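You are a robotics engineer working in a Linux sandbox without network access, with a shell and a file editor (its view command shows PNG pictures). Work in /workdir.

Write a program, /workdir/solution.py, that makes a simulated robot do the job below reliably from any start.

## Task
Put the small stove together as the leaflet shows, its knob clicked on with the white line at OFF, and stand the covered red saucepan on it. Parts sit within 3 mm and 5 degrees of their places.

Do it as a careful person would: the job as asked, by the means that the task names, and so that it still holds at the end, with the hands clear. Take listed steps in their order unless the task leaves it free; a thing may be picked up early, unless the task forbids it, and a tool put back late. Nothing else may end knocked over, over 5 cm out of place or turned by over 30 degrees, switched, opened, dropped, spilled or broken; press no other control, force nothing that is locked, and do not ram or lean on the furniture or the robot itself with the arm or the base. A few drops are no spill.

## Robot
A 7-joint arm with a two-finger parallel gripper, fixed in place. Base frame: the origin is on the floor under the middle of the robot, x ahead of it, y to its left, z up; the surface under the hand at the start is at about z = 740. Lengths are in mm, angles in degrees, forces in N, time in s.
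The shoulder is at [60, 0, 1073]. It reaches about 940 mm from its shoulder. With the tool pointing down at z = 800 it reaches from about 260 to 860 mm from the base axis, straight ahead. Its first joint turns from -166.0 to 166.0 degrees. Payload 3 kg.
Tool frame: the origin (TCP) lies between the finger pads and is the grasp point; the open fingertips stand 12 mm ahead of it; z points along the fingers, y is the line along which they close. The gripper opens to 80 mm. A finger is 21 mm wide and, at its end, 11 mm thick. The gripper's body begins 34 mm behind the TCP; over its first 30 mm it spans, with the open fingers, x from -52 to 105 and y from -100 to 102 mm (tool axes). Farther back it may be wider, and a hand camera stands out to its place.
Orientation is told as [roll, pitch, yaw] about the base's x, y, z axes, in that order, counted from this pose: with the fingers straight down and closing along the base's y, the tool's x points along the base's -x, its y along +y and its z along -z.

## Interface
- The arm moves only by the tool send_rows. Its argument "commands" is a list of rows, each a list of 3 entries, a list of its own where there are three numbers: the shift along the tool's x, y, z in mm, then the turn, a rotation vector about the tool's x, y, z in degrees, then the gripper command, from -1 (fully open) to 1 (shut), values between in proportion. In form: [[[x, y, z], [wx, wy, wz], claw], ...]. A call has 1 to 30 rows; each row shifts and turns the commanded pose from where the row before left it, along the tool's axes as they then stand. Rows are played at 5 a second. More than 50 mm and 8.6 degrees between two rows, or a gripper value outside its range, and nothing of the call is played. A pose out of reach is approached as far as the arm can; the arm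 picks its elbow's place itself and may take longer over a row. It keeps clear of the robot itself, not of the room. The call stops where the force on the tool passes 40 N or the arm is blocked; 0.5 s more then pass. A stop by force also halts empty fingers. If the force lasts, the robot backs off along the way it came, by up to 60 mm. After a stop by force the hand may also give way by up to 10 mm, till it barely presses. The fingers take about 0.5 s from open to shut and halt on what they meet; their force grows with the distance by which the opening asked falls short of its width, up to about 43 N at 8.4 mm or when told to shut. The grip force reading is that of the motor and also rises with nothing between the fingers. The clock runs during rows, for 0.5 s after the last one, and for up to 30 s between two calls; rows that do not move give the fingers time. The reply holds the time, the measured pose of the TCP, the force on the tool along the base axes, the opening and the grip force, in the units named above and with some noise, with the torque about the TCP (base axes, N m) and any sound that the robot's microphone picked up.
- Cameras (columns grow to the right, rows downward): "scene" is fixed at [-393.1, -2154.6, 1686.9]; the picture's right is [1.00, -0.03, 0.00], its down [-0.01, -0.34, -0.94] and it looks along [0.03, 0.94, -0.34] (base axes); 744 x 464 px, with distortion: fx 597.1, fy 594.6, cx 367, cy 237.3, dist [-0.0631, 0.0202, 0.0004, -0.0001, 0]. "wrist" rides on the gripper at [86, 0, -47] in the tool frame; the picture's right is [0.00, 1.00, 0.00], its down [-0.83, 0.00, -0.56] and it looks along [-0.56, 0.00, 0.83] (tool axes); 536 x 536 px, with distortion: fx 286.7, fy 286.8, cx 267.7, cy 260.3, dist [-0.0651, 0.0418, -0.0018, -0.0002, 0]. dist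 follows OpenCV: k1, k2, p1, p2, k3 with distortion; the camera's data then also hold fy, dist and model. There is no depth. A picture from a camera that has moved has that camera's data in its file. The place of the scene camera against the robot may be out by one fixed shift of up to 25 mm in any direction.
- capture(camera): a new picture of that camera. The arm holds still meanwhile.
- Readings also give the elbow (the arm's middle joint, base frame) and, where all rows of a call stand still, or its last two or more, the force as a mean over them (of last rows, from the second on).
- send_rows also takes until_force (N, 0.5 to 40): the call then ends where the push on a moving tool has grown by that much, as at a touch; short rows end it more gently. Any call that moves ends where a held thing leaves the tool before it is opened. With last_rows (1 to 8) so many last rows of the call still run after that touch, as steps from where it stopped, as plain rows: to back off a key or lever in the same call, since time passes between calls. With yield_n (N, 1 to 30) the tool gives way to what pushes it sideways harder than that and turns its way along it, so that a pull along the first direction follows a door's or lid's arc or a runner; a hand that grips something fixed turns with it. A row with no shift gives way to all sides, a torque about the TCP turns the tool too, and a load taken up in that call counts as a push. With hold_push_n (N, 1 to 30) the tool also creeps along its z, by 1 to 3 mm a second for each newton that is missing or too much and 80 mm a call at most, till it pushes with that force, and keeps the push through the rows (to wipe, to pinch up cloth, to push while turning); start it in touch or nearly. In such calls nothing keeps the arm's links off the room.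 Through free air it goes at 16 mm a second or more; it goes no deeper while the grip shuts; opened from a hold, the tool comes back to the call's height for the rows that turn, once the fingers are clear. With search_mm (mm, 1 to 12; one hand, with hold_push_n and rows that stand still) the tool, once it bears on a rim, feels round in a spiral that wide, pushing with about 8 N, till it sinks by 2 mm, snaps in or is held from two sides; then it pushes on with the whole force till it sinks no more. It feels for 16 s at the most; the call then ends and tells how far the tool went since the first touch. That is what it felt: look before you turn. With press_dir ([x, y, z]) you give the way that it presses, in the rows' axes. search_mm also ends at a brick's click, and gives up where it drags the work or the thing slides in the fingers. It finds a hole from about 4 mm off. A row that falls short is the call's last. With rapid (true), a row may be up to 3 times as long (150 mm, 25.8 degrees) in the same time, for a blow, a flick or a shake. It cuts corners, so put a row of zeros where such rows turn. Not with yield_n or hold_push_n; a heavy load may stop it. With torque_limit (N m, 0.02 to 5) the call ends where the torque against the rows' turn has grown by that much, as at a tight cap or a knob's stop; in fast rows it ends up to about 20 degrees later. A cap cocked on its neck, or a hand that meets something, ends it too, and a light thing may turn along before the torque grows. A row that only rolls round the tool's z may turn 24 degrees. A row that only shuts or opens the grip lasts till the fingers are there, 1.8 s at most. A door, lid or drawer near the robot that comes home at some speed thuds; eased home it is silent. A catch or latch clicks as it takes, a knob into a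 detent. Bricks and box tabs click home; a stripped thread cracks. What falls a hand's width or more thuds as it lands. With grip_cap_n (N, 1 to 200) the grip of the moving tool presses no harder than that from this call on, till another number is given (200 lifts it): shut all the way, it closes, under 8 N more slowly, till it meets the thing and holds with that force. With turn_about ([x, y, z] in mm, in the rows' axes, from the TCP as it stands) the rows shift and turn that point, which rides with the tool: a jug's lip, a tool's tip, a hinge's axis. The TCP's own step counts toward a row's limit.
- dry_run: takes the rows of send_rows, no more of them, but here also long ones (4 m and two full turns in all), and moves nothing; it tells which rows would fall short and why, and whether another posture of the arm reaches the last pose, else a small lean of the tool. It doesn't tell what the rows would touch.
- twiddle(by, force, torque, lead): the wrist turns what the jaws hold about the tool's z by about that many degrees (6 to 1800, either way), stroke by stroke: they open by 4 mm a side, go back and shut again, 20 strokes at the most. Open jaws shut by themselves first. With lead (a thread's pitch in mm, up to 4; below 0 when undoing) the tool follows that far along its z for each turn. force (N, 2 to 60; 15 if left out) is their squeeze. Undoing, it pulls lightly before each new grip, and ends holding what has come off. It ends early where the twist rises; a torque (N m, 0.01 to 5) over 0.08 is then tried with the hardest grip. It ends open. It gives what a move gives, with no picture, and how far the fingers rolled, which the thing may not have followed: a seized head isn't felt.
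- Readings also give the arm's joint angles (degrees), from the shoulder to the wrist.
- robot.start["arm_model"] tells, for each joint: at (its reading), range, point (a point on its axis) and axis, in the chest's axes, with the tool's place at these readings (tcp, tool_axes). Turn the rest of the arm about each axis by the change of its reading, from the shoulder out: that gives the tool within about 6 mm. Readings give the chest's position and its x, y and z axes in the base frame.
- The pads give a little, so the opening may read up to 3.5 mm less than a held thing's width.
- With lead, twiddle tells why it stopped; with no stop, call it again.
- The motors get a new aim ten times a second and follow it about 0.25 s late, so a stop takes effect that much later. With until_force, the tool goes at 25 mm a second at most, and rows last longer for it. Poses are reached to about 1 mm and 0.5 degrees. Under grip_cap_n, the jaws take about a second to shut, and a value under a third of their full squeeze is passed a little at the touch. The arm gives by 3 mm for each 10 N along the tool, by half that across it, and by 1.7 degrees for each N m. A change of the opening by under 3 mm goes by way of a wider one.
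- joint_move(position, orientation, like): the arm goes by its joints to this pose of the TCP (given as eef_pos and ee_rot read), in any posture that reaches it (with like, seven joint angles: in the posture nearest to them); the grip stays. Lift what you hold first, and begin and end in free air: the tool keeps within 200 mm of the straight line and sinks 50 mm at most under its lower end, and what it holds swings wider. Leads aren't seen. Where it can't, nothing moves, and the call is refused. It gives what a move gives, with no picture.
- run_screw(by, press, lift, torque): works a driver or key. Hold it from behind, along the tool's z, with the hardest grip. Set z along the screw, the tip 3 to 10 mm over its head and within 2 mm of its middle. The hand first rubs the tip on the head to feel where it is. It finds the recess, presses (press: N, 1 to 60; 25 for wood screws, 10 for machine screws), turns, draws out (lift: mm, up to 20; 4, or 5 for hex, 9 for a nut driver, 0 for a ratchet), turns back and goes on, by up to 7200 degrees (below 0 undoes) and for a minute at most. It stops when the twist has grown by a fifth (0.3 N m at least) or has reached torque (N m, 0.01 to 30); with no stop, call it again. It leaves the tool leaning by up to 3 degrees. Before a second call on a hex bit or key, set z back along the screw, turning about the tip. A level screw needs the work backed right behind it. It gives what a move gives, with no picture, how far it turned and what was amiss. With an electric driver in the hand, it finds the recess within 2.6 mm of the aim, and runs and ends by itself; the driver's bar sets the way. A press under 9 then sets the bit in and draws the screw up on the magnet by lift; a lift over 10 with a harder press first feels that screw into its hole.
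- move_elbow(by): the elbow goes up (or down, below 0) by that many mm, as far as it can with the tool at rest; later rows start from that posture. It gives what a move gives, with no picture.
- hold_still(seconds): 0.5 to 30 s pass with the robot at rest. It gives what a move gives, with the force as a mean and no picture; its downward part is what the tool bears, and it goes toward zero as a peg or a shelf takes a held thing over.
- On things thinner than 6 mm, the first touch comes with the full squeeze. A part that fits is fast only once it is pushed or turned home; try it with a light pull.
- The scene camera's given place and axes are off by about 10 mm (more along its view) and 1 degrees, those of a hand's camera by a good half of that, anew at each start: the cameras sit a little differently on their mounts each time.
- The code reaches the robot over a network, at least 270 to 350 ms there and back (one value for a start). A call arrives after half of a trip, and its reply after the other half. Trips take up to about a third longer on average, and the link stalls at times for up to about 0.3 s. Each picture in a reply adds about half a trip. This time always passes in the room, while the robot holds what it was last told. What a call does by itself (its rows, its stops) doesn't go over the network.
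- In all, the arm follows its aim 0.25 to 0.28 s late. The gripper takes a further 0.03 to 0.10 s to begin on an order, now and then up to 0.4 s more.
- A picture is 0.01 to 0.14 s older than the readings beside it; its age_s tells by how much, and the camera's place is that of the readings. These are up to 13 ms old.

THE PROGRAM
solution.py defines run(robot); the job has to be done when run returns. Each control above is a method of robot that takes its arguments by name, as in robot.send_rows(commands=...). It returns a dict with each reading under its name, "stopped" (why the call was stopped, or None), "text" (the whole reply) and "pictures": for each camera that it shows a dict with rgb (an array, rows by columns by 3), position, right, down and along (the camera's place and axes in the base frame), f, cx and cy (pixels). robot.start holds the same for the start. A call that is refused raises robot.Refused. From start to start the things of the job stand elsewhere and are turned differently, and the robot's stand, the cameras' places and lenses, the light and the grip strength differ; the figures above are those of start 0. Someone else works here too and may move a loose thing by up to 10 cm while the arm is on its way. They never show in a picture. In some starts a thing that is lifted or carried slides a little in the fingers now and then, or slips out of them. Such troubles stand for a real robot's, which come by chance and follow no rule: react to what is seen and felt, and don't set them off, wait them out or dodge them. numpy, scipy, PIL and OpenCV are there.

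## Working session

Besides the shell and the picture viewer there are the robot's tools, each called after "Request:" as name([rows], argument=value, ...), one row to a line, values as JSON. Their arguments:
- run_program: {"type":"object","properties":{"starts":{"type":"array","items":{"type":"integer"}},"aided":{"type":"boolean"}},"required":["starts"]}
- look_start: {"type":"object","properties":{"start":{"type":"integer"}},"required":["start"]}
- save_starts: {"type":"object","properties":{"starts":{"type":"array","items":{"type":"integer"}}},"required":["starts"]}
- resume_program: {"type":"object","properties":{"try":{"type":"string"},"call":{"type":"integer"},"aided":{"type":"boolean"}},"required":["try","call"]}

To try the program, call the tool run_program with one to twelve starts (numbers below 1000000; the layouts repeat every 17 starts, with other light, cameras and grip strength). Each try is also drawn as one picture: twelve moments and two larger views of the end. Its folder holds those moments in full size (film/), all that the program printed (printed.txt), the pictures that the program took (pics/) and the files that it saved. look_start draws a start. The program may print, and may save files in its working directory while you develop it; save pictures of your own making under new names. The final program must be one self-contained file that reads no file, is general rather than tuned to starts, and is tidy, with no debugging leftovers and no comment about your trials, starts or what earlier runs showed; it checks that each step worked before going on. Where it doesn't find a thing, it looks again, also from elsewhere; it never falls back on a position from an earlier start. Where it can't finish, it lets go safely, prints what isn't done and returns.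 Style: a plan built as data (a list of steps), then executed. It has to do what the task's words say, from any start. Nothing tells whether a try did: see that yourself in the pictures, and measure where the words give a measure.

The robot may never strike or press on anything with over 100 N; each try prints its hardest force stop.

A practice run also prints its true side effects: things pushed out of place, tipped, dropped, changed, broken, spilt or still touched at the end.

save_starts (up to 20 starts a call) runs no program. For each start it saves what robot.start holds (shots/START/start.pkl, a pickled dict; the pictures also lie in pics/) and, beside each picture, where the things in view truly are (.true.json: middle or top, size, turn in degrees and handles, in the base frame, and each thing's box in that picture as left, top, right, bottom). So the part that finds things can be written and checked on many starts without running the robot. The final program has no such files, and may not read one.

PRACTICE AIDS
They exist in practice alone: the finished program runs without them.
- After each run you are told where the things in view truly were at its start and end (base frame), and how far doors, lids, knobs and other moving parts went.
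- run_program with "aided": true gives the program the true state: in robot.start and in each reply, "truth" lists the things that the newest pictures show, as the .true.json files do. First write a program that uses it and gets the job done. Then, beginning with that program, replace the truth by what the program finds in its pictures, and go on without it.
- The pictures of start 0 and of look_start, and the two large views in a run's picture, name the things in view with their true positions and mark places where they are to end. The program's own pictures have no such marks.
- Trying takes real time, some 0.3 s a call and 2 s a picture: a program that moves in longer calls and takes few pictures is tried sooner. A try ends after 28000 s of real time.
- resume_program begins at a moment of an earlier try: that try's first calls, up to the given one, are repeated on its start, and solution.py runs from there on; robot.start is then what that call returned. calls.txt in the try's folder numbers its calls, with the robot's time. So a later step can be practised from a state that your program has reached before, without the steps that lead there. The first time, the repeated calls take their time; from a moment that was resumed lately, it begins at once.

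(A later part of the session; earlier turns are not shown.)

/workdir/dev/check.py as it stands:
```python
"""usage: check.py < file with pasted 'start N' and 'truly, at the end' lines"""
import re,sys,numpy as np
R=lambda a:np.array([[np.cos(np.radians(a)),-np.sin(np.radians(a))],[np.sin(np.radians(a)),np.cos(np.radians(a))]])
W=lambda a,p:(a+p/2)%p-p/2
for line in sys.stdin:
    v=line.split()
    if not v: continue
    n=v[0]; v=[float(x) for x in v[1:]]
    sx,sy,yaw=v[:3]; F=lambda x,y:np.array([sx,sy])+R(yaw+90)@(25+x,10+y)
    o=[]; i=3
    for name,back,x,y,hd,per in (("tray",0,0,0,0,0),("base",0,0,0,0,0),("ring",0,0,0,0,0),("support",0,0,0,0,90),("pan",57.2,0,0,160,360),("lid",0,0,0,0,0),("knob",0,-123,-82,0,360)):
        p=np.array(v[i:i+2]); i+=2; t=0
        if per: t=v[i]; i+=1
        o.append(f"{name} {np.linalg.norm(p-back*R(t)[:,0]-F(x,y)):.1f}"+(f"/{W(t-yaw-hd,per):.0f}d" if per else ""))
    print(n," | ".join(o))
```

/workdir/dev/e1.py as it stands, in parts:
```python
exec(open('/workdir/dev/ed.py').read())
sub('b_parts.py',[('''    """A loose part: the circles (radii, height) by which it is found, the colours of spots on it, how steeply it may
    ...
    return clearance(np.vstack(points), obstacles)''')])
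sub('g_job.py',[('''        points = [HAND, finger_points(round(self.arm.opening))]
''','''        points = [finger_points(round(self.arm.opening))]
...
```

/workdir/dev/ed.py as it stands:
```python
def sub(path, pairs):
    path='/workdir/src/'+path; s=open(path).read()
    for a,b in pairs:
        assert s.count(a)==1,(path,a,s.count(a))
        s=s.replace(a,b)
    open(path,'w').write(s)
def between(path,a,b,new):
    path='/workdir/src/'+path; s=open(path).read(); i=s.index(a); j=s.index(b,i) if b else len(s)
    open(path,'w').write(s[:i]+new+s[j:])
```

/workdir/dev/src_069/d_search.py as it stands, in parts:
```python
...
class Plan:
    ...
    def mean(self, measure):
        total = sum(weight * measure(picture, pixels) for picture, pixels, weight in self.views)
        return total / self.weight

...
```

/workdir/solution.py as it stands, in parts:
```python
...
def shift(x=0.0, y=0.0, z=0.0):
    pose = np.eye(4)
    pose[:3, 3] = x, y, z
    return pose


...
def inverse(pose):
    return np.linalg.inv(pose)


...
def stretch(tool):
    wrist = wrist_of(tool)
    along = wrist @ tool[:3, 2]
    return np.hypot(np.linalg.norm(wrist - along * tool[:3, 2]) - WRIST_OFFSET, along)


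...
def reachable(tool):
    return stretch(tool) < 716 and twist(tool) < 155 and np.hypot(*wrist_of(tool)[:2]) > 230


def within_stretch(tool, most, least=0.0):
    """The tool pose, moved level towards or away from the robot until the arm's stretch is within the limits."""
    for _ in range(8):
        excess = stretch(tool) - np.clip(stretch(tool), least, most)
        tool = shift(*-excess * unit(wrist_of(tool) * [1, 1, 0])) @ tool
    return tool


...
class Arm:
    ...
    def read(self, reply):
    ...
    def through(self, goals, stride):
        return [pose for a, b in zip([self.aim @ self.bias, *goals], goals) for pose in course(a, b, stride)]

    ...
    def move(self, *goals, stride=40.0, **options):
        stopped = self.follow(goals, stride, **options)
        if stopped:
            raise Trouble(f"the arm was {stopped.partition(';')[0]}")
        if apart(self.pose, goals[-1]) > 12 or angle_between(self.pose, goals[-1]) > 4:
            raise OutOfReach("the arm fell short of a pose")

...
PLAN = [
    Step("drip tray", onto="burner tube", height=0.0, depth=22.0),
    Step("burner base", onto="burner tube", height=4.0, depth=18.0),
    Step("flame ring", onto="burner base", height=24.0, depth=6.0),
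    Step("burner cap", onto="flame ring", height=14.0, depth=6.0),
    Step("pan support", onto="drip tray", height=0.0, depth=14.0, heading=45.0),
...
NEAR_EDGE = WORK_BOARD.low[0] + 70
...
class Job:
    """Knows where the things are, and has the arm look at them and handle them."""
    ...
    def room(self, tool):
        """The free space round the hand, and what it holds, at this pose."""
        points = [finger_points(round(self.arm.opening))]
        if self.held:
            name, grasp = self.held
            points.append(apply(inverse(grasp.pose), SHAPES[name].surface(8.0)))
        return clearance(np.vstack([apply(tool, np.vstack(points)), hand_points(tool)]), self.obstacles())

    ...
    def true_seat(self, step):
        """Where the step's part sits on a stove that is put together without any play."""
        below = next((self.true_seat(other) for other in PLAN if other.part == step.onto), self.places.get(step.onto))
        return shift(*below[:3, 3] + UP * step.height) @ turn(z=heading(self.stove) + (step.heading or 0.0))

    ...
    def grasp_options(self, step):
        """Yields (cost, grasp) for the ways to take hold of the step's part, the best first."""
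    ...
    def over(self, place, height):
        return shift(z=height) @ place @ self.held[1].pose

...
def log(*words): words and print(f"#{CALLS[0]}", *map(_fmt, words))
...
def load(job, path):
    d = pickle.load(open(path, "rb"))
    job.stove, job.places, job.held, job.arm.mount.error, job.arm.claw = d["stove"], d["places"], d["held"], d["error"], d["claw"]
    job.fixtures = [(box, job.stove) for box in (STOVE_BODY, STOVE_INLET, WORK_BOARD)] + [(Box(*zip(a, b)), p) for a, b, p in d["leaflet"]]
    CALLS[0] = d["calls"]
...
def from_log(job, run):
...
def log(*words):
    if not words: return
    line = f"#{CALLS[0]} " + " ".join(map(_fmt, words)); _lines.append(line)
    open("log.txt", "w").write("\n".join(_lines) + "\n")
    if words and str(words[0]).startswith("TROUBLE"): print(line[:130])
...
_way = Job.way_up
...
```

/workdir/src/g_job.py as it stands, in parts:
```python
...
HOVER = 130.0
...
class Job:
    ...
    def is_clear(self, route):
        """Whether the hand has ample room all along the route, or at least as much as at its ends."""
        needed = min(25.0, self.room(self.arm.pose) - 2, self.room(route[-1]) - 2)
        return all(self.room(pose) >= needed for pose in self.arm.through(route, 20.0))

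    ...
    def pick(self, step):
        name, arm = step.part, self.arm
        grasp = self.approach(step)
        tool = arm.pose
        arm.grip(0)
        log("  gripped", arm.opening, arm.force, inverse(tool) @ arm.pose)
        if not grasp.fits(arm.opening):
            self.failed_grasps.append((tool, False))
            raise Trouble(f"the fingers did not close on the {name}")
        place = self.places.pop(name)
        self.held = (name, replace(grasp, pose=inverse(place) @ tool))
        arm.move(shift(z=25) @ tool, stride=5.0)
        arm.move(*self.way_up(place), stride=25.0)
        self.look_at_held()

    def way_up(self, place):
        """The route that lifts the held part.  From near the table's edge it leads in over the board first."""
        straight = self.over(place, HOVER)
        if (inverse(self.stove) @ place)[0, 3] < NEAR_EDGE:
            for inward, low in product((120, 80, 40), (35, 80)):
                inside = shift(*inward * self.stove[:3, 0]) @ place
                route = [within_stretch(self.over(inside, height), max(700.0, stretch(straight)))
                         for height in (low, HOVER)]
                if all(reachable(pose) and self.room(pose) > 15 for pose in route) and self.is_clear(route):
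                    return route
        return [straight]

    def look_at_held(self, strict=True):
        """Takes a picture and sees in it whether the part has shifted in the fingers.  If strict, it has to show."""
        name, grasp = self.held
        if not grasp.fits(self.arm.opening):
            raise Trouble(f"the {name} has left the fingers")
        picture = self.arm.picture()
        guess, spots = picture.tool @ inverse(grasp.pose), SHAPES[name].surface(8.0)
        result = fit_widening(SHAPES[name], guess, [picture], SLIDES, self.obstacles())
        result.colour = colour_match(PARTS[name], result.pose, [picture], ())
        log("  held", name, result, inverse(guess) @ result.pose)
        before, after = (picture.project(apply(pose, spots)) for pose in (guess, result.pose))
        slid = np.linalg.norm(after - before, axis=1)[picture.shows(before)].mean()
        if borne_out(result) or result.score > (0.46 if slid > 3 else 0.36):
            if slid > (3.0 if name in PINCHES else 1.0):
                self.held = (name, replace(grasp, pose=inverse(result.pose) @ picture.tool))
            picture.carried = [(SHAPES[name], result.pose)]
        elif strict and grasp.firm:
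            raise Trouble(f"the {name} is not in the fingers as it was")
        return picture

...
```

```bash
cd /workdir; cat > dev/t67.py <<'E'
import sys,pickle,glob,time,os; sys.path.insert(0,'/workdir'); os.chdir('/tmp')
import solution
from solution import *
solution.log=lambda *a:None
class R: start=pickle.load(open('/workdir/shots/0/start.pkl','rb')); Refused=Exception
seen=set()
for f in sorted(glob.glob('/workdir/runs/04[4-8]*/log.txt')):
    run=f.split('/')[-2]; job=Job(R)
    try: from_log(job,run)
    except Exception as e: continue
    for k,step in enumerate(PLAN):
        if step.part not in job.places: continue
        local=inverse(job.stove)@job.places[step.part]
        key=(step.part,int(run.split('start')[1])%17)
        if local[0,3]<NEAR_EDGE and key not in seen:
            seen.add(key); j=copy(job); j.places={**job.places,**{o.part:job.true_seat(o) for o in PLAN[:k]}}
            c,g=next(j.grasp_options(step)); place=j.places.pop(step.part); j.held=(step.part,g)
            j.arm.opening=g.width; j.arm.reading=j.arm.aim=j.over(place,25); t=time.time()
            r=solution._way(j,place)
            print(run,key,np.round(local[:3,3]),[np.round((inverse(j.stove)@p@inverse(g.pose))[:3,3]).tolist() for p in r],'room',round(min(j.room(p) for p in j.arm.through(r,20.0))),'stretch',round(max(stretch(p) for p in r)),round(time.time()-t,1))
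E
python3 dev/t67.py
```

```text
044_start107 ('burner cap', 5) [-147.  425.   -2.] [[-77.0, 373.0, 78.0], [-77.0, 372.0, 128.0]] room 25 stretch 700 0.3
044_start109 ('burner cap', 7) [-203.  427.   -3.] [[-123.0, 427.0, 77.0], [-123.0, 427.0, 127.0]] room 25 stretch 557 0.2
044_start110 ('burner cap', 8) [-201.  343.   -0.] [[-81.0, 343.0, 80.0], [-81.0, 343.0, 130.0]] room 27 stretch 586 0.2
045_start111 ('burner cap', 9) [-207.  413.   -0.] [[-87.0, 413.0, 35.0], [-87.0, 413.0, 130.0]] room 25 stretch 446 0.3
045_start112 ('burner cap', 10) [-202.  373.   -0.] [[-82.0, 373.0, 80.0], [-82.0, 373.0, 130.0]] room 27 stretch 566 0.3
045_start114 ('burner cap', 12) [-174.  425.   -7.] [[-54.0, 425.0, 28.0], [-54.0, 425.0, 123.0]] room 18 stretch 632 0.2
045_start115 ('burner cap', 13) [-149.  461.   -6.] [[-29.0, 461.0, 29.0], [-29.0, 461.0, 124.0]] room 26 stretch 590 0.2
045_start116 ('burner cap', 14) [-204.  368.   -0.] [[-84.0, 368.0, 35.0], [-84.0, 368.0, 130.0]] room 25 stretch 521 0.1
045_start117 ('burner cap', 15) [-163.  430.   -7.] [[-43.0, 430.0, 73.0], [-43.0, 430.0, 123.0]] room 20 stretch 599 0.2
045_start118 ('burner cap', 16) [-163.  343.   -0.] [[-43.0, 343.0, 35.0], [-43.0, 343.0, 130.0]] room 25 stretch 589 0.2
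046_start119 ('burner cap', 0) [-198.  367.   -0.] [[-78.0, 367.0, 35.0], [-78.0, 367.0, 130.0]] room 25 stretch 489 0.2
```

```bash
cd /workdir; python3 - <<'E'
exec(open('dev/ed.py').read())
sub('g_job.py',[('arm.move(*self.way_up(place), stride=25.0)','arm.move(self.lifted(place), stride=25.0)')])
between('g_job.py','    def way_up(','    def look_at_held(','''    def lifted(self, place):
        """Where to lift the held part to: straight up or, from near the table's edge, in over the board."""
        straight = self.over(place, HOVER)
        if (inverse(self.stove) @ place)[0, 3] < NEAR_EDGE:
            for inward in (130, 90, 50):
                tool = within_stretch(shift(*inward * self.stove[:3, 0]) @ straight, max(700.0, stretch(straight)))
                if reachable(tool) and self.room(tool) > 25 and self.is_clear([tool]):
                    return tool
        return straight

''')
E
sed -i 's/r=solution._way(j,place)/r=[j.lifted(place)]/' dev/t67.py; dev/mk.sh dev/full.py; python3 dev/t67.py; dev/mk.sh; grep -n "log(" solution.py; awk 'length>120' solution.py | wc -l; md5sum solution.py; cp solution.py dev/final_070.py; rm -rf dev/src_070; cp -r src dev/src_070; diff dev/final_069.py solution.py; python3 -m pyflakes solution.py 2>&1 | head
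```

```text
ok
044_start107 ('burner cap', 5) [-147.  425.   -2.] [[-72.0, 368.0, 128.0]] room 26 stretch 700 0.1
044_start109 ('burner cap', 7) [-203.  427.   -3.] [[-73.0, 427.0, 127.0]] room 27 stretch 591 0.1
044_start110 ('burner cap', 8) [-201.  343.   -0.] [[-71.0, 343.0, 130.0]] room 28 stretch 594 0.1
045_start111 ('burner cap', 9) [-207.  413.   -0.] [[-77.0, 413.0, 130.0]] room 28 stretch 449 0.1
045_start111 ('saucepan', 9) [-163. -298.    0.] [[-33.0, -298.0, 130.0]] room 28 stretch 431 0.1
045_start112 ('burner cap', 10) [-202.  373.   -0.] [[-72.0, 373.0, 130.0]] room 28 stretch 574 0.1
045_start114 ('burner cap', 12) [-174.  425.   -7.] [[-44.0, 425.0, 123.0]] room 21 stretch 636 0.1
045_start115 ('burner cap', 13) [-149.  461.   -6.] [[-19.0, 461.0, 124.0]] room 29 stretch 593 0.1
045_start116 ('burner cap', 14) [-204.  368.   -0.] [[-74.0, 368.0, 130.0]] room 28 stretch 524 0.1
045_start117 ('burner cap', 15) [-163.  430.   -7.] [[-33.0, 430.0, 123.0]] room 21 stretch 607 0.2
045_start118 ('burner cap', 16) [-163.  343.   -0.] [[-33.0, 343.0, 130.0]] room 28 stretch 595 0.1
045_start118 ('saucepan', 16) [-148. -264.   -0.] [[-18.0, -264.0, 130.0]] room 28 stretch 618 0.2
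046_start119 ('burner cap', 0) [-198.  367.   -0.] [[-68.0, 367.0, 130.0]] room 28 stretch 492 0.1
ok
0
d7ba41af640bf1f308acdd40b343fd06  solution.py
1296a1297
> NEAR_EDGE = WORK_BOARD.low[0] + 70
1332a1334,1338
>     def is_clear(self, route):
>         """Whether the hand has ample room all along the route, or at least as much as at its ends."""
>         needed = min(25.0, self.room(self.arm.pose) - 2, self.room(route[-1]) - 2)
>         return all(self.room(pose) >= needed for pose in self.arm.through(route, 20.0))
> 
1336d1341
<         needed = min(25.0, self.room(start) - 2, self.room(goal) - 2)
1344c1349
<             if all(self.room(pose) >= needed for pose in self.arm.through(route, 20.0)):
---
>             if self.is_clear(route):
1708c1713,1714
<         self.held = (name, replace(grasp, pose=inverse(self.places.pop(name)) @ tool))
---
>         place = self.places.pop(name)
>         self.held = (name, replace(grasp, pose=inverse(place) @ tool))
1710c1716
<         arm.move(shift(z=HOVER) @ tool, stride=25.0)
---
>         arm.move(self.lifted(place), stride=25.0)
1711a1718,1727
> 
>     def lifted(self, place):
>         """Where to lift the held part to: straight up or, from near the table's edge, in over the board."""
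>         straight = self.over(place, HOVER)
>         if (inverse(self.stove) @ place)[0, 3] < NEAR_EDGE:
>             for inward in (130, 90, 50):
>                 tool = within_stretch(shift(*inward * self.stove[:3, 0]) @ straight, max(700.0, stretch(straight)))
>                 if reachable(tool) and self.room(tool) > 25 and self.is_clear([tool]):
>                     return tool
>         return straight
python3.13: No module named pyflakes
```

Request:
run_program(starts=[1735,1736,1737,1738,1740,1741,1742,1743,1744,1748,1750,1751])

```text
start 1735: the program ran to its end; ended at 936 s after 476 calls; force stops 0; side effects: none; picture: runs/070_start1735/film.png
truly, at the start (base frame, mm): small steel stove middle [637.0, 8.0, 794.0], turned -90.0 degrees; drip tray middle [552.0, 246.0, 753.0], turned 90.0 degrees; burner base middle [664.0, -409.0, 760.0], turned -67.0 degrees; brass flame ring middle [781.0, -363.0, 756.0], turned 9.0 degrees; burner cap middle [584.0, 356.0, 754.0], turned -79.0 degrees; small pan support middle [722.0, 345.0, 778.0], turned 100.0 degrees; red saucepan middle [552.0, -259.0, 787.0], turned -90.0 degrees; red saucepan lid middle [722.0, -204.0, 764.0], turned 90.0 degrees; stove knob middle [854.0, 25.0, 754.0], turned 99.0 degrees
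truly, at the end (base frame, mm): small steel stove middle [637.0, 8.0, 794.0], turned -90.0 degrees; drip tray middle [662.0, 19.0, 828.0], turned 29.0 degrees; burner base middle [662.0, 19.0, 840.0], turned -37.0 degrees; brass flame ring middle [663.0, 18.0, 859.0], turned 99.0 degrees; small pan support middle [661.0, 18.0, 853.0], turned 90.0 degrees; red saucepan middle [681.0, 71.0, 926.0], turned 70.0 degrees; red saucepan lid middle [662.0, 18.0, 967.0], turned -165.0 degrees; stove knob middle [539.0, -64.0, 837.0], turned -88.0 degrees; white work board middle [632.0, 18.0, 743.0], turned -90.0 degrees
Setback: the drip tray is not where it was.
Setback: the arm was stopped in row 10: the held thing left the tool.
The knob has slipped out of the fingers.
Setback: the knob has left the fingers.
The knob has slipped out of the fingers.
The stove is put together and the covered saucepan stands on it.

start 1736: the program ran to its end; ended at 1012 s after 549 calls; force stops 0; side effects: none; picture: runs/070_start1736/film.png
truly, at the start (base frame, mm): small steel stove middle [303.0, 385.0, 794.0], turned -45.0 degrees; drip tray middle [6.0, 517.0, 753.0], turned 30.0 degrees; burner base middle [690.0, 178.0, 759.0], turned 28.0 degrees; brass flame ring middle [667.0, 281.0, 755.0], turned 62.0 degrees; burner cap middle [288.0, 609.0, 754.0], turned -136.0 degrees; small pan support middle [140.0, 752.0, 777.0], turned -54.0 degrees; red saucepan middle [432.0, 136.0, 787.0], turned -45.0 degrees; red saucepan lid middle [513.0, 296.0, 764.0], turned 135.0 degrees; stove knob middle [197.0, 525.0, 760.0], turned -83.0 degrees; white work board middle [293.0, 389.0, 743.0], turned -45.0 degrees; leaflet middle [518.0, 641.0, 873.0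], turned -47.0 degrees
truly, at the end (base frame, mm): small steel stove middle [303.0, 385.0, 794.0], turned -45.0 degrees; drip tray middle [313.0, 410.0, 828.0], turned -46.0 degrees; burner base middle [315.0, 411.0, 840.0], turned 72.0 degrees; brass flame ring middle [314.0, 410.0, 859.0], turned 96.0 degrees; small pan support middle [313.0, 410.0, 853.0], turned -45.0 degrees; red saucepan middle [290.0, 461.0, 926.0], turned 115.0 degrees; red saucepan lid middle [314.0, 410.0, 967.0], turned -104.0 degrees; stove knob middle [285.0, 265.0, 837.0], turned -44.0 degrees; white work board middle [293.0, 389.0, 743.0], turned -45.0 degrees
Setback: the arm was stopped in row 7: the held thing left the tool.
The flame ring has slipped out of the fingers.
Setback: the pan support has left the fingers.
The pan support has slipped out of the fingers.
Setback: the arm was stopped in row 8: the held thing left the tool.
The lid has slipped out of the fingers.
The stove is put together and the covered saucepan stands on it.

start 1737: the program ran to its end; ended at 795 s after 418 calls; force stops 0; side effects: none; picture: runs/070_start1737/film.png
truly, at the start (base frame, mm): small steel stove middle [482.0, 429.0, 794.0], turned -46.0 degrees; drip tray middle [254.0, 540.0, 753.0], turned 134.0 degrees; burner base middle [799.0, 156.0, 760.0], turned -143.0 degrees; brass flame ring middle [712.0, 481.0, 753.0], turned 126.0 degrees; small pan support middle [335.0, 757.0, 778.0], turned 138.0 degrees; red saucepan middle [608.0, 179.0, 787.0], turned -46.0 degrees; red saucepan lid middle [737.0, 326.0, 764.0], turned -144.0 degrees; white work board middle [471.0, 433.0, 743.0], turned -46.0 degrees
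truly, at the end (base frame, mm): small steel stove middle [482.0, 429.0, 794.0], turned -46.0 degrees; drip tray middle [492.0, 454.0, 828.0], turned 75.0 degrees; burner base middle [493.0, 454.0, 840.0], turned 156.0 degrees; brass flame ring middle [493.0, 453.0, 859.0], turned 65.0 degrees; small pan support middle [492.0, 454.0, 853.0], turned 134.0 degrees; red saucepan middle [470.0, 507.0, 926.0], turned 114.0 degrees; red saucepan lid middle [492.0, 454.0, 967.0], turned -130.0 degrees; stove knob middle [462.0, 309.0, 837.0], turned -44.0 degrees; white work board middle [471.0, 433.0, 743.0], turned -46.0 degrees
Setback: the burner cap is not where it was.
The stove is put together and the covered saucepan stands on it.

start 1738: the program ran to its end; ended at 635 s after 357 calls; force stops 0; side effects: none; picture: runs/070_start1738/film.png
truly, at the start (base frame, mm): small steel stove middle [341.0, 416.0, 794.0], turned -44.0 degrees; drip tray middle [111.0, 520.0, 753.0], turned 136.0 degrees; burner base middle [723.0, 282.0, 761.0], turned -17.0 degrees; brass flame ring middle [730.0, 143.0, 750.0], turned 96.0 degrees; small pan support middle [130.0, 771.0, 778.0], turned 57.0 degrees; red saucepan middle [473.0, 169.0, 787.0], turned -44.0 degrees; red saucepan lid middle [552.0, 329.0, 764.0], turned 136.0 degrees; stove knob middle [330.0, 690.0, 758.0], turned -148.0 degrees; white work board middle [330.0, 419.0, 743.0], turned -44.0 degrees; leaflet middle [558.0, 695.0, 873.0], turned -45.0 degrees
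truly, at the end (base frame, mm): small steel stove middle [341.0, 416.0, 794.0], turned -44.0 degrees; drip tray middle [351.0, 441.0, 828.0], turned 63.0 degrees; burner base middle [352.0, 440.0, 840.0], turned 14.0 degrees; brass flame ring middle [352.0, 440.0, 859.0], turned 142.0 degrees; small pan support middle [350.0, 441.0, 853.0], turned 46.0 degrees; red saucepan middle [326.0, 491.0, 926.0], turned 116.0 degrees; red saucepan lid middle [351.0, 440.0, 967.0], turned -103.0 degrees; stove knob middle [324.0, 295.0, 837.0], turned -46.0 degrees; white work board middle [330.0, 419.0, 743.0], turned -44.0 degrees
The stove is put together and the covered saucepan stands on it.

start 1740: the program ran to its end; ended at 837 s after 430 calls; force stops 0; side effects: none; picture: runs/070_start1740/film.png
truly, at the start (base frame, mm): small steel stove middle [537.0, 108.0, 794.0], turned -90.0 degrees; drip tray middle [427.0, 344.0, 753.0], turned -76.0 degrees; burner base middle [589.0, -317.0, 759.0], turned 169.0 degrees; brass flame ring middle [709.0, -267.0, 756.0], turned 33.0 degrees; burner cap middle [507.0, 612.0, 748.0], turned 15.0 degrees; small pan support middle [644.0, 464.0, 778.0], turned 176.0 degrees; red saucepan middle [452.0, -159.0, 787.0], turned -90.0 degrees; red saucepan lid middle [597.0, -103.0, 764.0], turned -91.0 degrees; stove knob middle [728.0, 218.0, 758.0], turned -135.0 degrees; white work board middle [532.0, 118.0, 743.0], turned -90.0 degrees
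truly, at the end (base frame, mm): small steel stove middle [537.0, 108.0, 794.0], turned -90.0 degrees; drip tray middle [561.0, 118.0, 828.0], turned -154.0 degrees; burner base middle [562.0, 118.0, 840.0], turned -143.0 degrees; brass flame ring middle [562.0, 117.0, 859.0], turned 63.0 degrees; small pan support middle [561.0, 119.0, 853.0], turned -180.0 degrees; red saucepan middle [580.0, 172.0, 926.0], turned 72.0 degrees; red saucepan lid middle [562.0, 118.0, 967.0], turned 29.0 degrees; stove knob middle [439.0, 36.0, 837.0], turned -90.0 degrees; white work board middle [532.0, 118.0, 743.0], turned -90.0 degrees
Setback: the arm was stopped in row 11: the held thing left the tool.
The burner base has slipped out of the fingers.
The stove is put together and the covered saucepan stands on it.

start 1741: the program ran to its end; ended at 853 s after 474 calls; force stops 0; side effects: none; picture: runs/070_start1741/film.png
truly, at the start (base frame, mm): small steel stove middle [592.0, -42.0, 794.0], turned -90.0 degrees; drip tray middle [506.0, 195.0, 753.0], turned 90.0 degrees; burner base middle [754.0, -469.0, 758.0], turned -60.0 degrees; brass flame ring middle [671.0, -441.0, 756.0], turned 6.0 degrees; burner cap middle [414.0, 397.0, 751.0], turned 141.0 degrees; small pan support middle [599.0, 403.0, 777.0], turned 78.0 degrees; red saucepan middle [525.0, -310.0, 787.0], turned -94.0 degrees; red saucepan lid middle [677.0, -254.0, 764.0], turned 90.0 degrees; stove knob middle [624.0, 239.0, 760.0], turned -164.0 degrees
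truly, at the end (base frame, mm): small steel stove middle [591.0, -42.0, 794.0], turned -90.0 degrees; drip tray middle [617.0, -32.0, 828.0], turned 32.0 degrees; burner base middle [617.0, -33.0, 840.0], turned -136.0 degrees; brass flame ring middle [617.0, -33.0, 859.0], turned -24.0 degrees; small pan support middle [616.0, -33.0, 853.0], turned 0.0 degrees; red saucepan middle [636.0, 21.0, 926.0], turned 70.0 degrees; red saucepan lid middle [617.0, -34.0, 967.0], turned 180.0 degrees; stove knob middle [493.0, -114.0, 837.0], turned -89.0 degrees; white work board middle [587.0, -32.0, 743.0], turned -90.0 degrees; leaflet middle [901.0, 11.0, 873.0], turned -86.0 degrees
Setback: the drip tray has left the fingers.
The drip tray has slipped out of the fingers.
Setback: the burner cap is not where it was.
The stove is put together and the covered saucepan stands on it.

start 1742: the program ran to its end; ended at 818 s after 409 calls; force stops 0; side effects: none; picture: runs/070_start1742/film.png
truly, at the start (base frame, mm): small steel stove middle [369.0, 464.0, 794.0], turned -45.0 degrees; drip tray middle [140.0, 572.0, 753.0], turned 135.0 degrees; burner base middle [704.0, 167.0, 755.0], turned -135.0 degrees; brass flame ring middle [747.0, 344.0, 756.0], turned -71.0 degrees; burner cap middle [-5.0, 588.0, 754.0], turned 4.0 degrees; small pan support middle [80.0, 806.0, 777.0], turned 70.0 degrees; red saucepan middle [498.0, 215.0, 787.0], turned -45.0 degrees; red saucepan lid middle [579.0, 374.0, 764.0], turned 135.0 degrees
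truly, at the end (base frame, mm): small steel stove middle [369.0, 464.0, 794.0], turned -45.0 degrees; drip tray middle [378.0, 489.0, 828.0], turned 91.0 degrees; burner base middle [379.0, 489.0, 840.0], turned -89.0 degrees; brass flame ring middle [380.0, 490.0, 859.0], turned -132.0 degrees; small pan support middle [380.0, 489.0, 853.0], turned 45.0 degrees; red saucepan middle [356.0, 540.0, 926.0], turned 115.0 degrees; red saucepan lid middle [380.0, 488.0, 967.0], turned -105.0 degrees; stove knob middle [350.0, 343.0, 837.0], turned -46.0 degrees; white work board middle [358.0, 467.0, 743.0], turned -45.0 degrees
The stove is put together and the covered saucepan stands on it.

start 1743: the program ran to its end; ended at 617 s after 339 calls; force stops 0; side effects: none; picture: runs/070_start1743/film.png
truly, at the start (base frame, mm): small steel stove middle [477.0, -35.0, 794.0], turned -91.0 degrees; drip tray middle [374.0, 232.0, 753.0], turned -167.0 degrees; burner base middle [496.0, -249.0, 761.0], turned -85.0 degrees; brass flame ring middle [667.0, -479.0, 750.0], turned -22.0 degrees; burner cap middle [300.0, 390.0, 754.0], turned -134.0 degrees; small pan support middle [595.0, 334.0, 778.0], turned 88.0 degrees; red saucepan middle [348.0, -378.0, 787.0], turned -78.0 degrees; red saucepan lid middle [623.0, -278.0, 764.0], turned 73.0 degrees
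truly, at the end (base frame, mm): small steel stove middle [477.0, -35.0, 794.0], turned -91.0 degrees; drip tray middle [502.0, -25.0, 828.0], turned 149.0 degrees; burner base middle [503.0, -26.0, 840.0], turned -101.0 degrees; brass flame ring middle [502.0, -25.0, 859.0], turned -68.0 degrees; small pan support middle [503.0, -25.0, 853.0], turned 89.0 degrees; red saucepan middle [522.0, 28.0, 926.0], turned 69.0 degrees; red saucepan lid middle [502.0, -25.0, 967.0], turned 88.0 degrees; stove knob middle [378.0, -106.0, 837.0], turned -92.0 degrees; white work board middle [472.0, -25.0, 743.0], turned -91.0 degrees
The stove is put together and the covered saucepan stands on it.

start 1744: the program ran to its end; ended at 869 s after 430 calls; force stops 0; side effects: none; picture: runs/070_start1744/film.png
truly, at the start (base frame, mm): small steel stove middle [409.0, 421.0, 794.0], turned -45.0 degrees; drip tray middle [168.0, 511.0, 753.0], turned 45.0 degrees; burner base middle [741.0, 136.0, 755.0], turned 85.0 degrees; brass flame ring middle [824.0, 252.0, 754.0], turned -91.0 degrees; small pan support middle [223.0, 752.0, 778.0], turned -175.0 degrees; red saucepan middle [538.0, 172.0, 787.0], turned -45.0 degrees; red saucepan lid middle [619.0, 331.0, 764.0], turned 135.0 degrees; white work board middle [399.0, 424.0, 743.0], turned -45.0 degrees
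truly, at the end (base frame, mm): small steel stove middle [409.0, 421.0, 794.0], turned -45.0 degrees; drip tray middle [420.0, 445.0, 828.0], turned -29.0 degrees; burner base middle [420.0, 445.0, 840.0], turned 129.0 degrees; brass flame ring middle [419.0, 444.0, 859.0], turned 180.0 degrees; small pan support middle [418.0, 445.0, 853.0], turned 135.0 degrees; red saucepan middle [396.0, 497.0, 926.0], turned 115.0 degrees; red saucepan lid middle [419.0, 446.0, 967.0], turned -120.0 degrees; stove knob middle [391.0, 301.0, 837.0], turned -46.0 degrees; white work board middle [399.0, 424.0, 743.0], turned -45.0 degrees
Setback: the burner base is not where it was.
The stove is put together and the covered saucepan stands on it.

start 1748: the program ran to its end; ended at 709 s after 377 calls; force stops 0; side effects: none; picture: runs/070_start1748/film.png
truly, at the start (base frame, mm): small steel stove middle [537.0, 58.0, 794.0], turned -90.0 degrees; drip tray middle [452.0, 296.0, 753.0], turned 90.0 degrees; burner base middle [539.0, -401.0, 755.0], turned -71.0 degrees; brass flame ring middle [638.0, -378.0, 750.0], turned 170.0 degrees; small pan support middle [689.0, 376.0, 778.0], turned 179.0 degrees; red saucepan middle [452.0, -209.0, 787.0], turned -90.0 degrees; red saucepan lid middle [622.0, -154.0, 764.0], turned 90.0 degrees; stove knob middle [748.0, 74.0, 754.0], turned -21.0 degrees; white work board middle [532.0, 68.0, 743.0], turned -90.0 degrees
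truly, at the end (base frame, mm): small steel stove middle [537.0, 58.0, 794.0], turned -90.0 degrees; drip tray middle [562.0, 69.0, 828.0], turned 30.0 degrees; burner base middle [562.0, 68.0, 840.0], turned -73.0 degrees; brass flame ring middle [562.0, 68.0, 859.0], turned 139.0 degrees; small pan support middle [561.0, 68.0, 853.0], turned -180.0 degrees; red saucepan middle [582.0, 121.0, 926.0], turned 70.0 degrees; red saucepan lid middle [562.0, 67.0, 967.0], turned -165.0 degrees; stove knob middle [439.0, -14.0, 837.0], turned -90.0 degrees; white work board middle [532.0, 68.0, 743.0], turned -90.0 degrees
Setback: the burner base is not where it was.
The stove is put together and the covered saucepan stands on it.

start 1750: the program ran to its end; ended at 863 s after 435 calls; force stops 0; side effects: none; picture: runs/070_start1750/film.png
truly, at the start (base frame, mm): small steel stove middle [485.0, 416.0, 794.0], turned -45.0 degrees; drip tray middle [257.0, 525.0, 753.0], turned 135.0 degrees; burner base middle [748.0, 217.0, 761.0], turned -50.0 degrees; brass flame ring middle [816.0, 128.0, 750.0], turned 121.0 degrees; burner cap middle [138.0, 569.0, 754.0], turned 163.0 degrees; small pan support middle [305.0, 787.0, 777.0], turned 93.0 degrees; red saucepan middle [617.0, 108.0, 787.0], turned -45.0 degrees; red saucepan lid middle [694.0, 325.0, 764.0], turned 135.0 degrees; stove knob middle [625.0, 570.0, 754.0], turned -174.0 degrees
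truly, at the end (base frame, mm): small steel stove middle [485.0, 416.0, 794.0], turned -45.0 degrees; drip tray middle [496.0, 441.0, 828.0], turned 74.0 degrees; burner base middle [496.0, 440.0, 840.0], turned -20.0 degrees; brass flame ring middle [496.0, 440.0, 859.0], turned 150.0 degrees; small pan support middle [496.0, 440.0, 853.0], turned 135.0 degrees; red saucepan middle [472.0, 493.0, 926.0], turned 115.0 degrees; red saucepan lid middle [496.0, 441.0, 967.0], turned 105.0 degrees; stove knob middle [466.0, 295.0, 837.0], turned -45.0 degrees; white work board middle [474.0, 419.0, 743.0], turned -45.0 degrees
Setback: the lid is not where it was.
The stove is put together and the covered saucepan stands on it.

start 1751: the program ran to its end; ended at 827 s after 425 calls; force stops 0; side effects: none; picture: runs/070_start1751/film.png
truly, at the start (base frame, mm): small steel stove middle [492.0, 57.0, 794.0], turned -89.0 degrees; drip tray middle [404.0, 294.0, 753.0], turned 91.0 degrees; burner base middle [577.0, -337.0, 761.0], turned -137.0 degrees; brass flame ring middle [666.0, -15.0, 756.0], turned -180.0 degrees; burner cap middle [314.0, 432.0, 754.0], turned 64.0 degrees; small pan support middle [617.0, 427.0, 778.0], turned 127.0 degrees; red saucepan middle [398.0, -276.0, 787.0], turned -84.0 degrees; red saucepan lid middle [580.0, -154.0, 764.0], turned 91.0 degrees; white work board middle [487.0, 67.0, 743.0], turned -89.0 degrees
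truly, at the end (base frame, mm): small steel stove middle [492.0, 57.0, 794.0], turned -89.0 degrees; drip tray middle [517.0, 68.0, 828.0], turned 45.0 degrees; burner base middle [518.0, 67.0, 840.0], turned 129.0 degrees; brass flame ring middle [517.0, 68.0, 859.0], turned -89.0 degrees; small pan support middle [517.0, 67.0, 853.0], turned 91.0 degrees; red saucepan middle [536.0, 121.0, 926.0], turned 71.0 degrees; red saucepan lid middle [517.0, 67.0, 967.0], turned -163.0 degrees; stove knob middle [395.0, -16.0, 837.0], turned -91.0 degrees; white work board middle [487.0, 67.0, 743.0], turned -89.0 degrees
Setback: the burner base is not where it was.
The stove is put together and the covered saucepan stands on it.
```

```bash
cd /workdir; python3 dev/check.py <<'E'
1735 637 8 -90 662 19 662 19 663 18 661 18 90 681 71 70 662 18 539 -64 -88
1736 303 385 -45 313 410 315 411 314 410 313 410 -45 290 461 115 314 410 285 265 -44
1737 482 429 -46 492 454 493 454 493 453 492 454 134 470 507 114 492 454 462 309 -44
1738 341 416 -44 351 441 352 440 352 440 350 441 46 326 491 116 351 440 324 295 -46
1740 537 108 -90 561 118 562 118 562 117 561 119 -180 580 172 72 562 118 439 36 -90
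1741 591.5 -42 -90 617 -32 617 -33 617 -33 616 -33 0 636 21 70 617 -34 493 -114 -89
1742 369 464 -45 378 489 379 489 380 490 380 489 45 356 540 115 380 488 350 343 -46
1743 477 -35 -91 502 -25 503 -26 502 -25 503 -25 89 522 28 69 502 -25 378 -106 -92
1744 409 421 -45 420 445 420 445 419 444 418 445 135 396 497 115 419 446 391 301 -46
1748 537 58 -90 562 69 562 68 562 68 561 68 -180 582 121 70 562 67 439 -14 -90
1750 485 416 -45 496 441 496 440 496 440 496 440 135 472 493 115 496 441 466 295 -45
1751 492 57 -89 517 68 518 67 517 68 517 67 91 536 121 71 517 67 395 -16 -91
E
python3 - <<'E'
import json,glob,numpy as np,cv2
S={1735:(637,8,-90),1736:(303,385,-45),1737:(482,429,-46),1738:(341,416,-44),1740:(537,108,-90),1741:(591,-42,-90),1742:(369,464,-45),1743:(477,-35,-91),1744:(409,421,-45),1748:(537,58,-90),1750:(485,416,-45),1751:(492,57,-89)}
tiles=[]
for n,(sx,sy,yaw) in S.items():
    a=np.radians(yaw+90); R=np.array([[np.cos(a),-np.sin(a)],[np.sin(a),np.cos(a)]]); F=lambda x,y,z:np.r_[np.array([sx,sy])+R@(25+x,10+y),z]
    P=[]
    for f in sorted(glob.glob(f'runs/070_start{n}/pics/*_wrist.json')):
        d=json.load(open(f)); M=np.array([d['right'],d['down'],d['along']]); im=cv2.imread(f[:-4]+'png')
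        def px(p): q=M@(p-d['position']); return q[:2]/q[2]*d['f']+(d['cx'],d['cy']),q[2]
        P.append((f,im,px(F(0,0,868)),px(F(-123,-82,840)),d))
    def crop(im,c,r): 
        return cv2.resize(cv2.getRectSubPix(im,(2*r,2*r),tuple(map(float,c))),(200,200),interpolation=cv2.INTER_CUBIC)
    def red(p): c=crop(p[1],p[2][0],30).astype(int); return ((c[...,2]>1.7*c[...,1])&(c[...,2]>60)).mean()
    inview=lambda c:c[1]>0 and (40<c[0]).all() and (c[0]<(496,400)).all()
    ins=[p for p in P if abs(-p[4]['along'][2]-np.cos(np.radians(38)))<0.02 and inview(p[2]) and p[2][1]<300 and abs(p[4]['position'][2]-1045)<30]
    cap=ins[-2]; kn=[p for p in ins if inview(p[3])]; kn=min(kn[-3:],key=lambda p:p[3][1])
    t=np.hstack([crop(cap[1],cap[2][0],75),crop(kn[1],kn[3][0],50)]); cv2.putText(t,str(n),(3,15),0,0.5,(0,255,255),1); tiles.append(t)
cv2.imwrite('dev/cmp.png',np.vstack([np.hstack(tiles[i:i+3]) for i in range(0,12,3)]))
E
```

```text
1735 tray 1.0 | base 1.0 | ring 1.0 | support 1.0/0d | pan 0.9/0d | lid 0.0 | knob 0.0/2d
1736 tray 0.7 | base 1.9 | ring 0.5 | support 0.7/0d | pan 0.8/0d | lid 0.5 | knob 0.4/1d
1737 tray 1.1 | base 0.4 | ring 0.6 | support 1.1/0d | pan 1.2/0d | lid 1.1 | knob 0.5/2d
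1738 tray 0.2 | base 1.2 | ring 1.2 | support 1.2/0d | pan 1.3/0d | lid 0.9 | knob 0.9/-2d
1740 tray 1.0 | base 0.0 | ring 1.0 | support 1.4/0d | pan 0.5/2d | lid 0.0 | knob 0.0/0d
1741 tray 0.5 | base 1.1 | ring 1.1 | support 1.1/0d | pan 0.8/0d | lid 2.1 | knob 0.5/1d
1742 tray 1.6 | base 0.7 | ring 1.3 | support 0.5/0d | pan 0.8/0d | lid 0.8 | knob 1.0/-1d
1743 tray 0.5 | base 1.0 | ring 0.5 | support 0.9/0d | pan 0.7/0d | lid 0.5 | knob 0.8/-1d
1744 tray 0.8 | base 0.8 | ring 1.9 | support 1.8/0d | pan 0.8/0d | lid 0.7 | knob 0.4/-1d
1748 tray 1.0 | base 0.0 | ring 0.0 | support 1.0/0d | pan 0.9/0d | lid 1.0 | knob 0.0/0d
1750 tray 0.5 | base 0.8 | ring 0.8 | support 0.8/0d | pan 0.7/0d | lid 0.5 | knob 1.0/0d
1751 tray 0.6 | base 1.3 | ring 0.6 | support 0.5/0d | pan 0.8/0d | lid 0.5 | knob 0.8/-2d
```

View /workdir/dev/cmp.png

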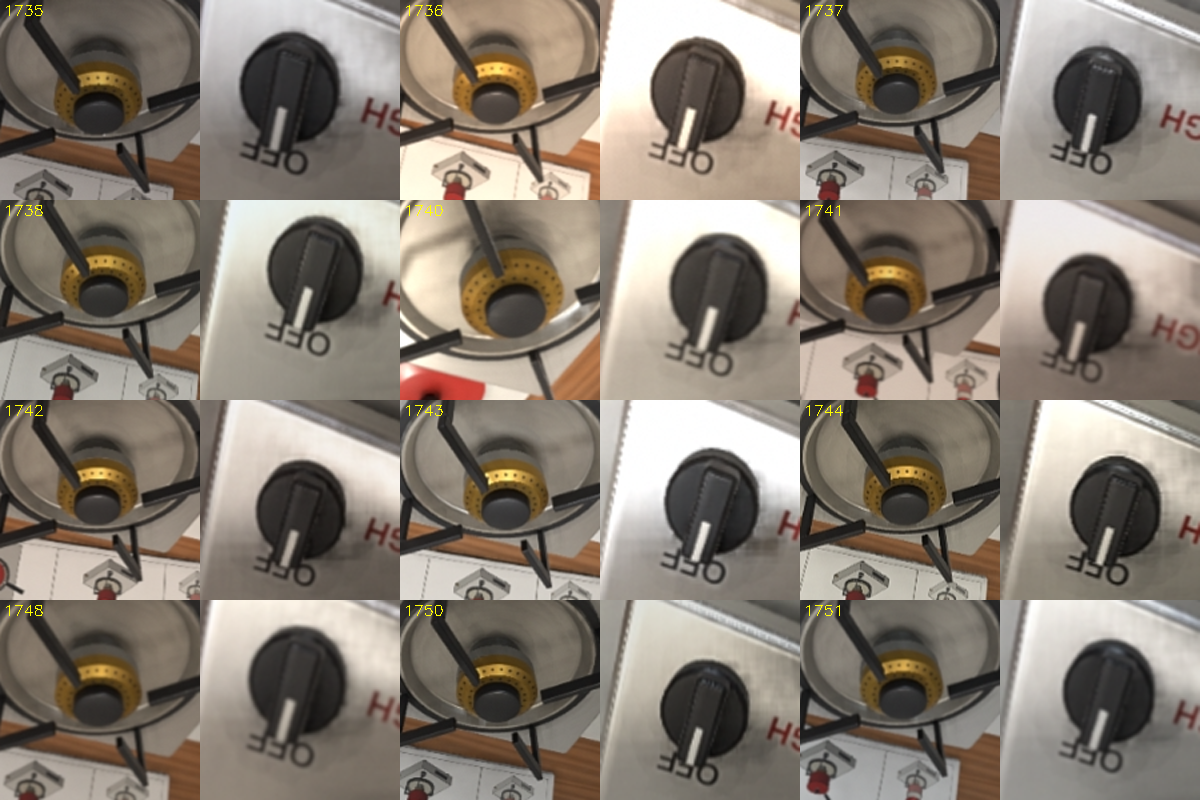

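View /workdir/runs/070_start1751/film.png

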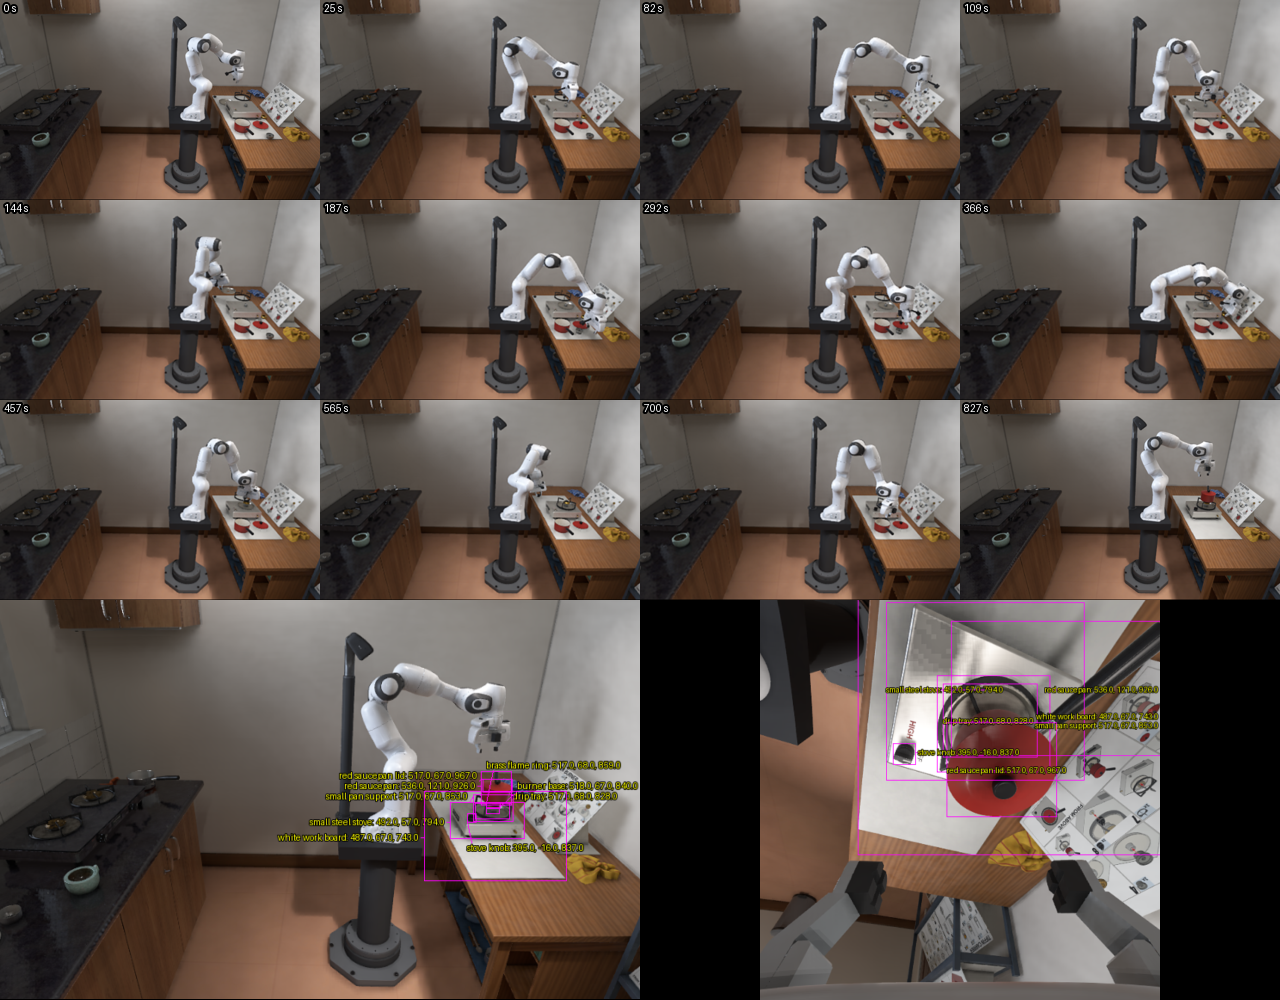

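```bash
cd /workdir; md5sum solution.py dev/final_070.py runs/070_start1751/solution.py; grep -nE "open\(|pickle|truth|log\(|\.load|imwrite|TODO|start [0-9]|debug|trial" solution.py; grep -n "print(" solution.py; wc -l solution.py
```

```text
d7ba41af640bf1f308acdd40b343fd06  solution.py
d7ba41af640bf1f308acdd40b343fd06  dev/final_070.py
d7ba41af640bf1f308acdd40b343fd06  runs/070_start1751/solution.py
1854:            print(f"The {name} has slipped out of the fingers.")
1910:            print(f"Setback: {trouble}.")
1953:        print(f"Stopped: {trouble}.")
1957:        print(f"Not in place: {', '.join(left)}.")
1959:        print("The stove is put together and the covered saucepan stands on it.")
1959 solution.py
```

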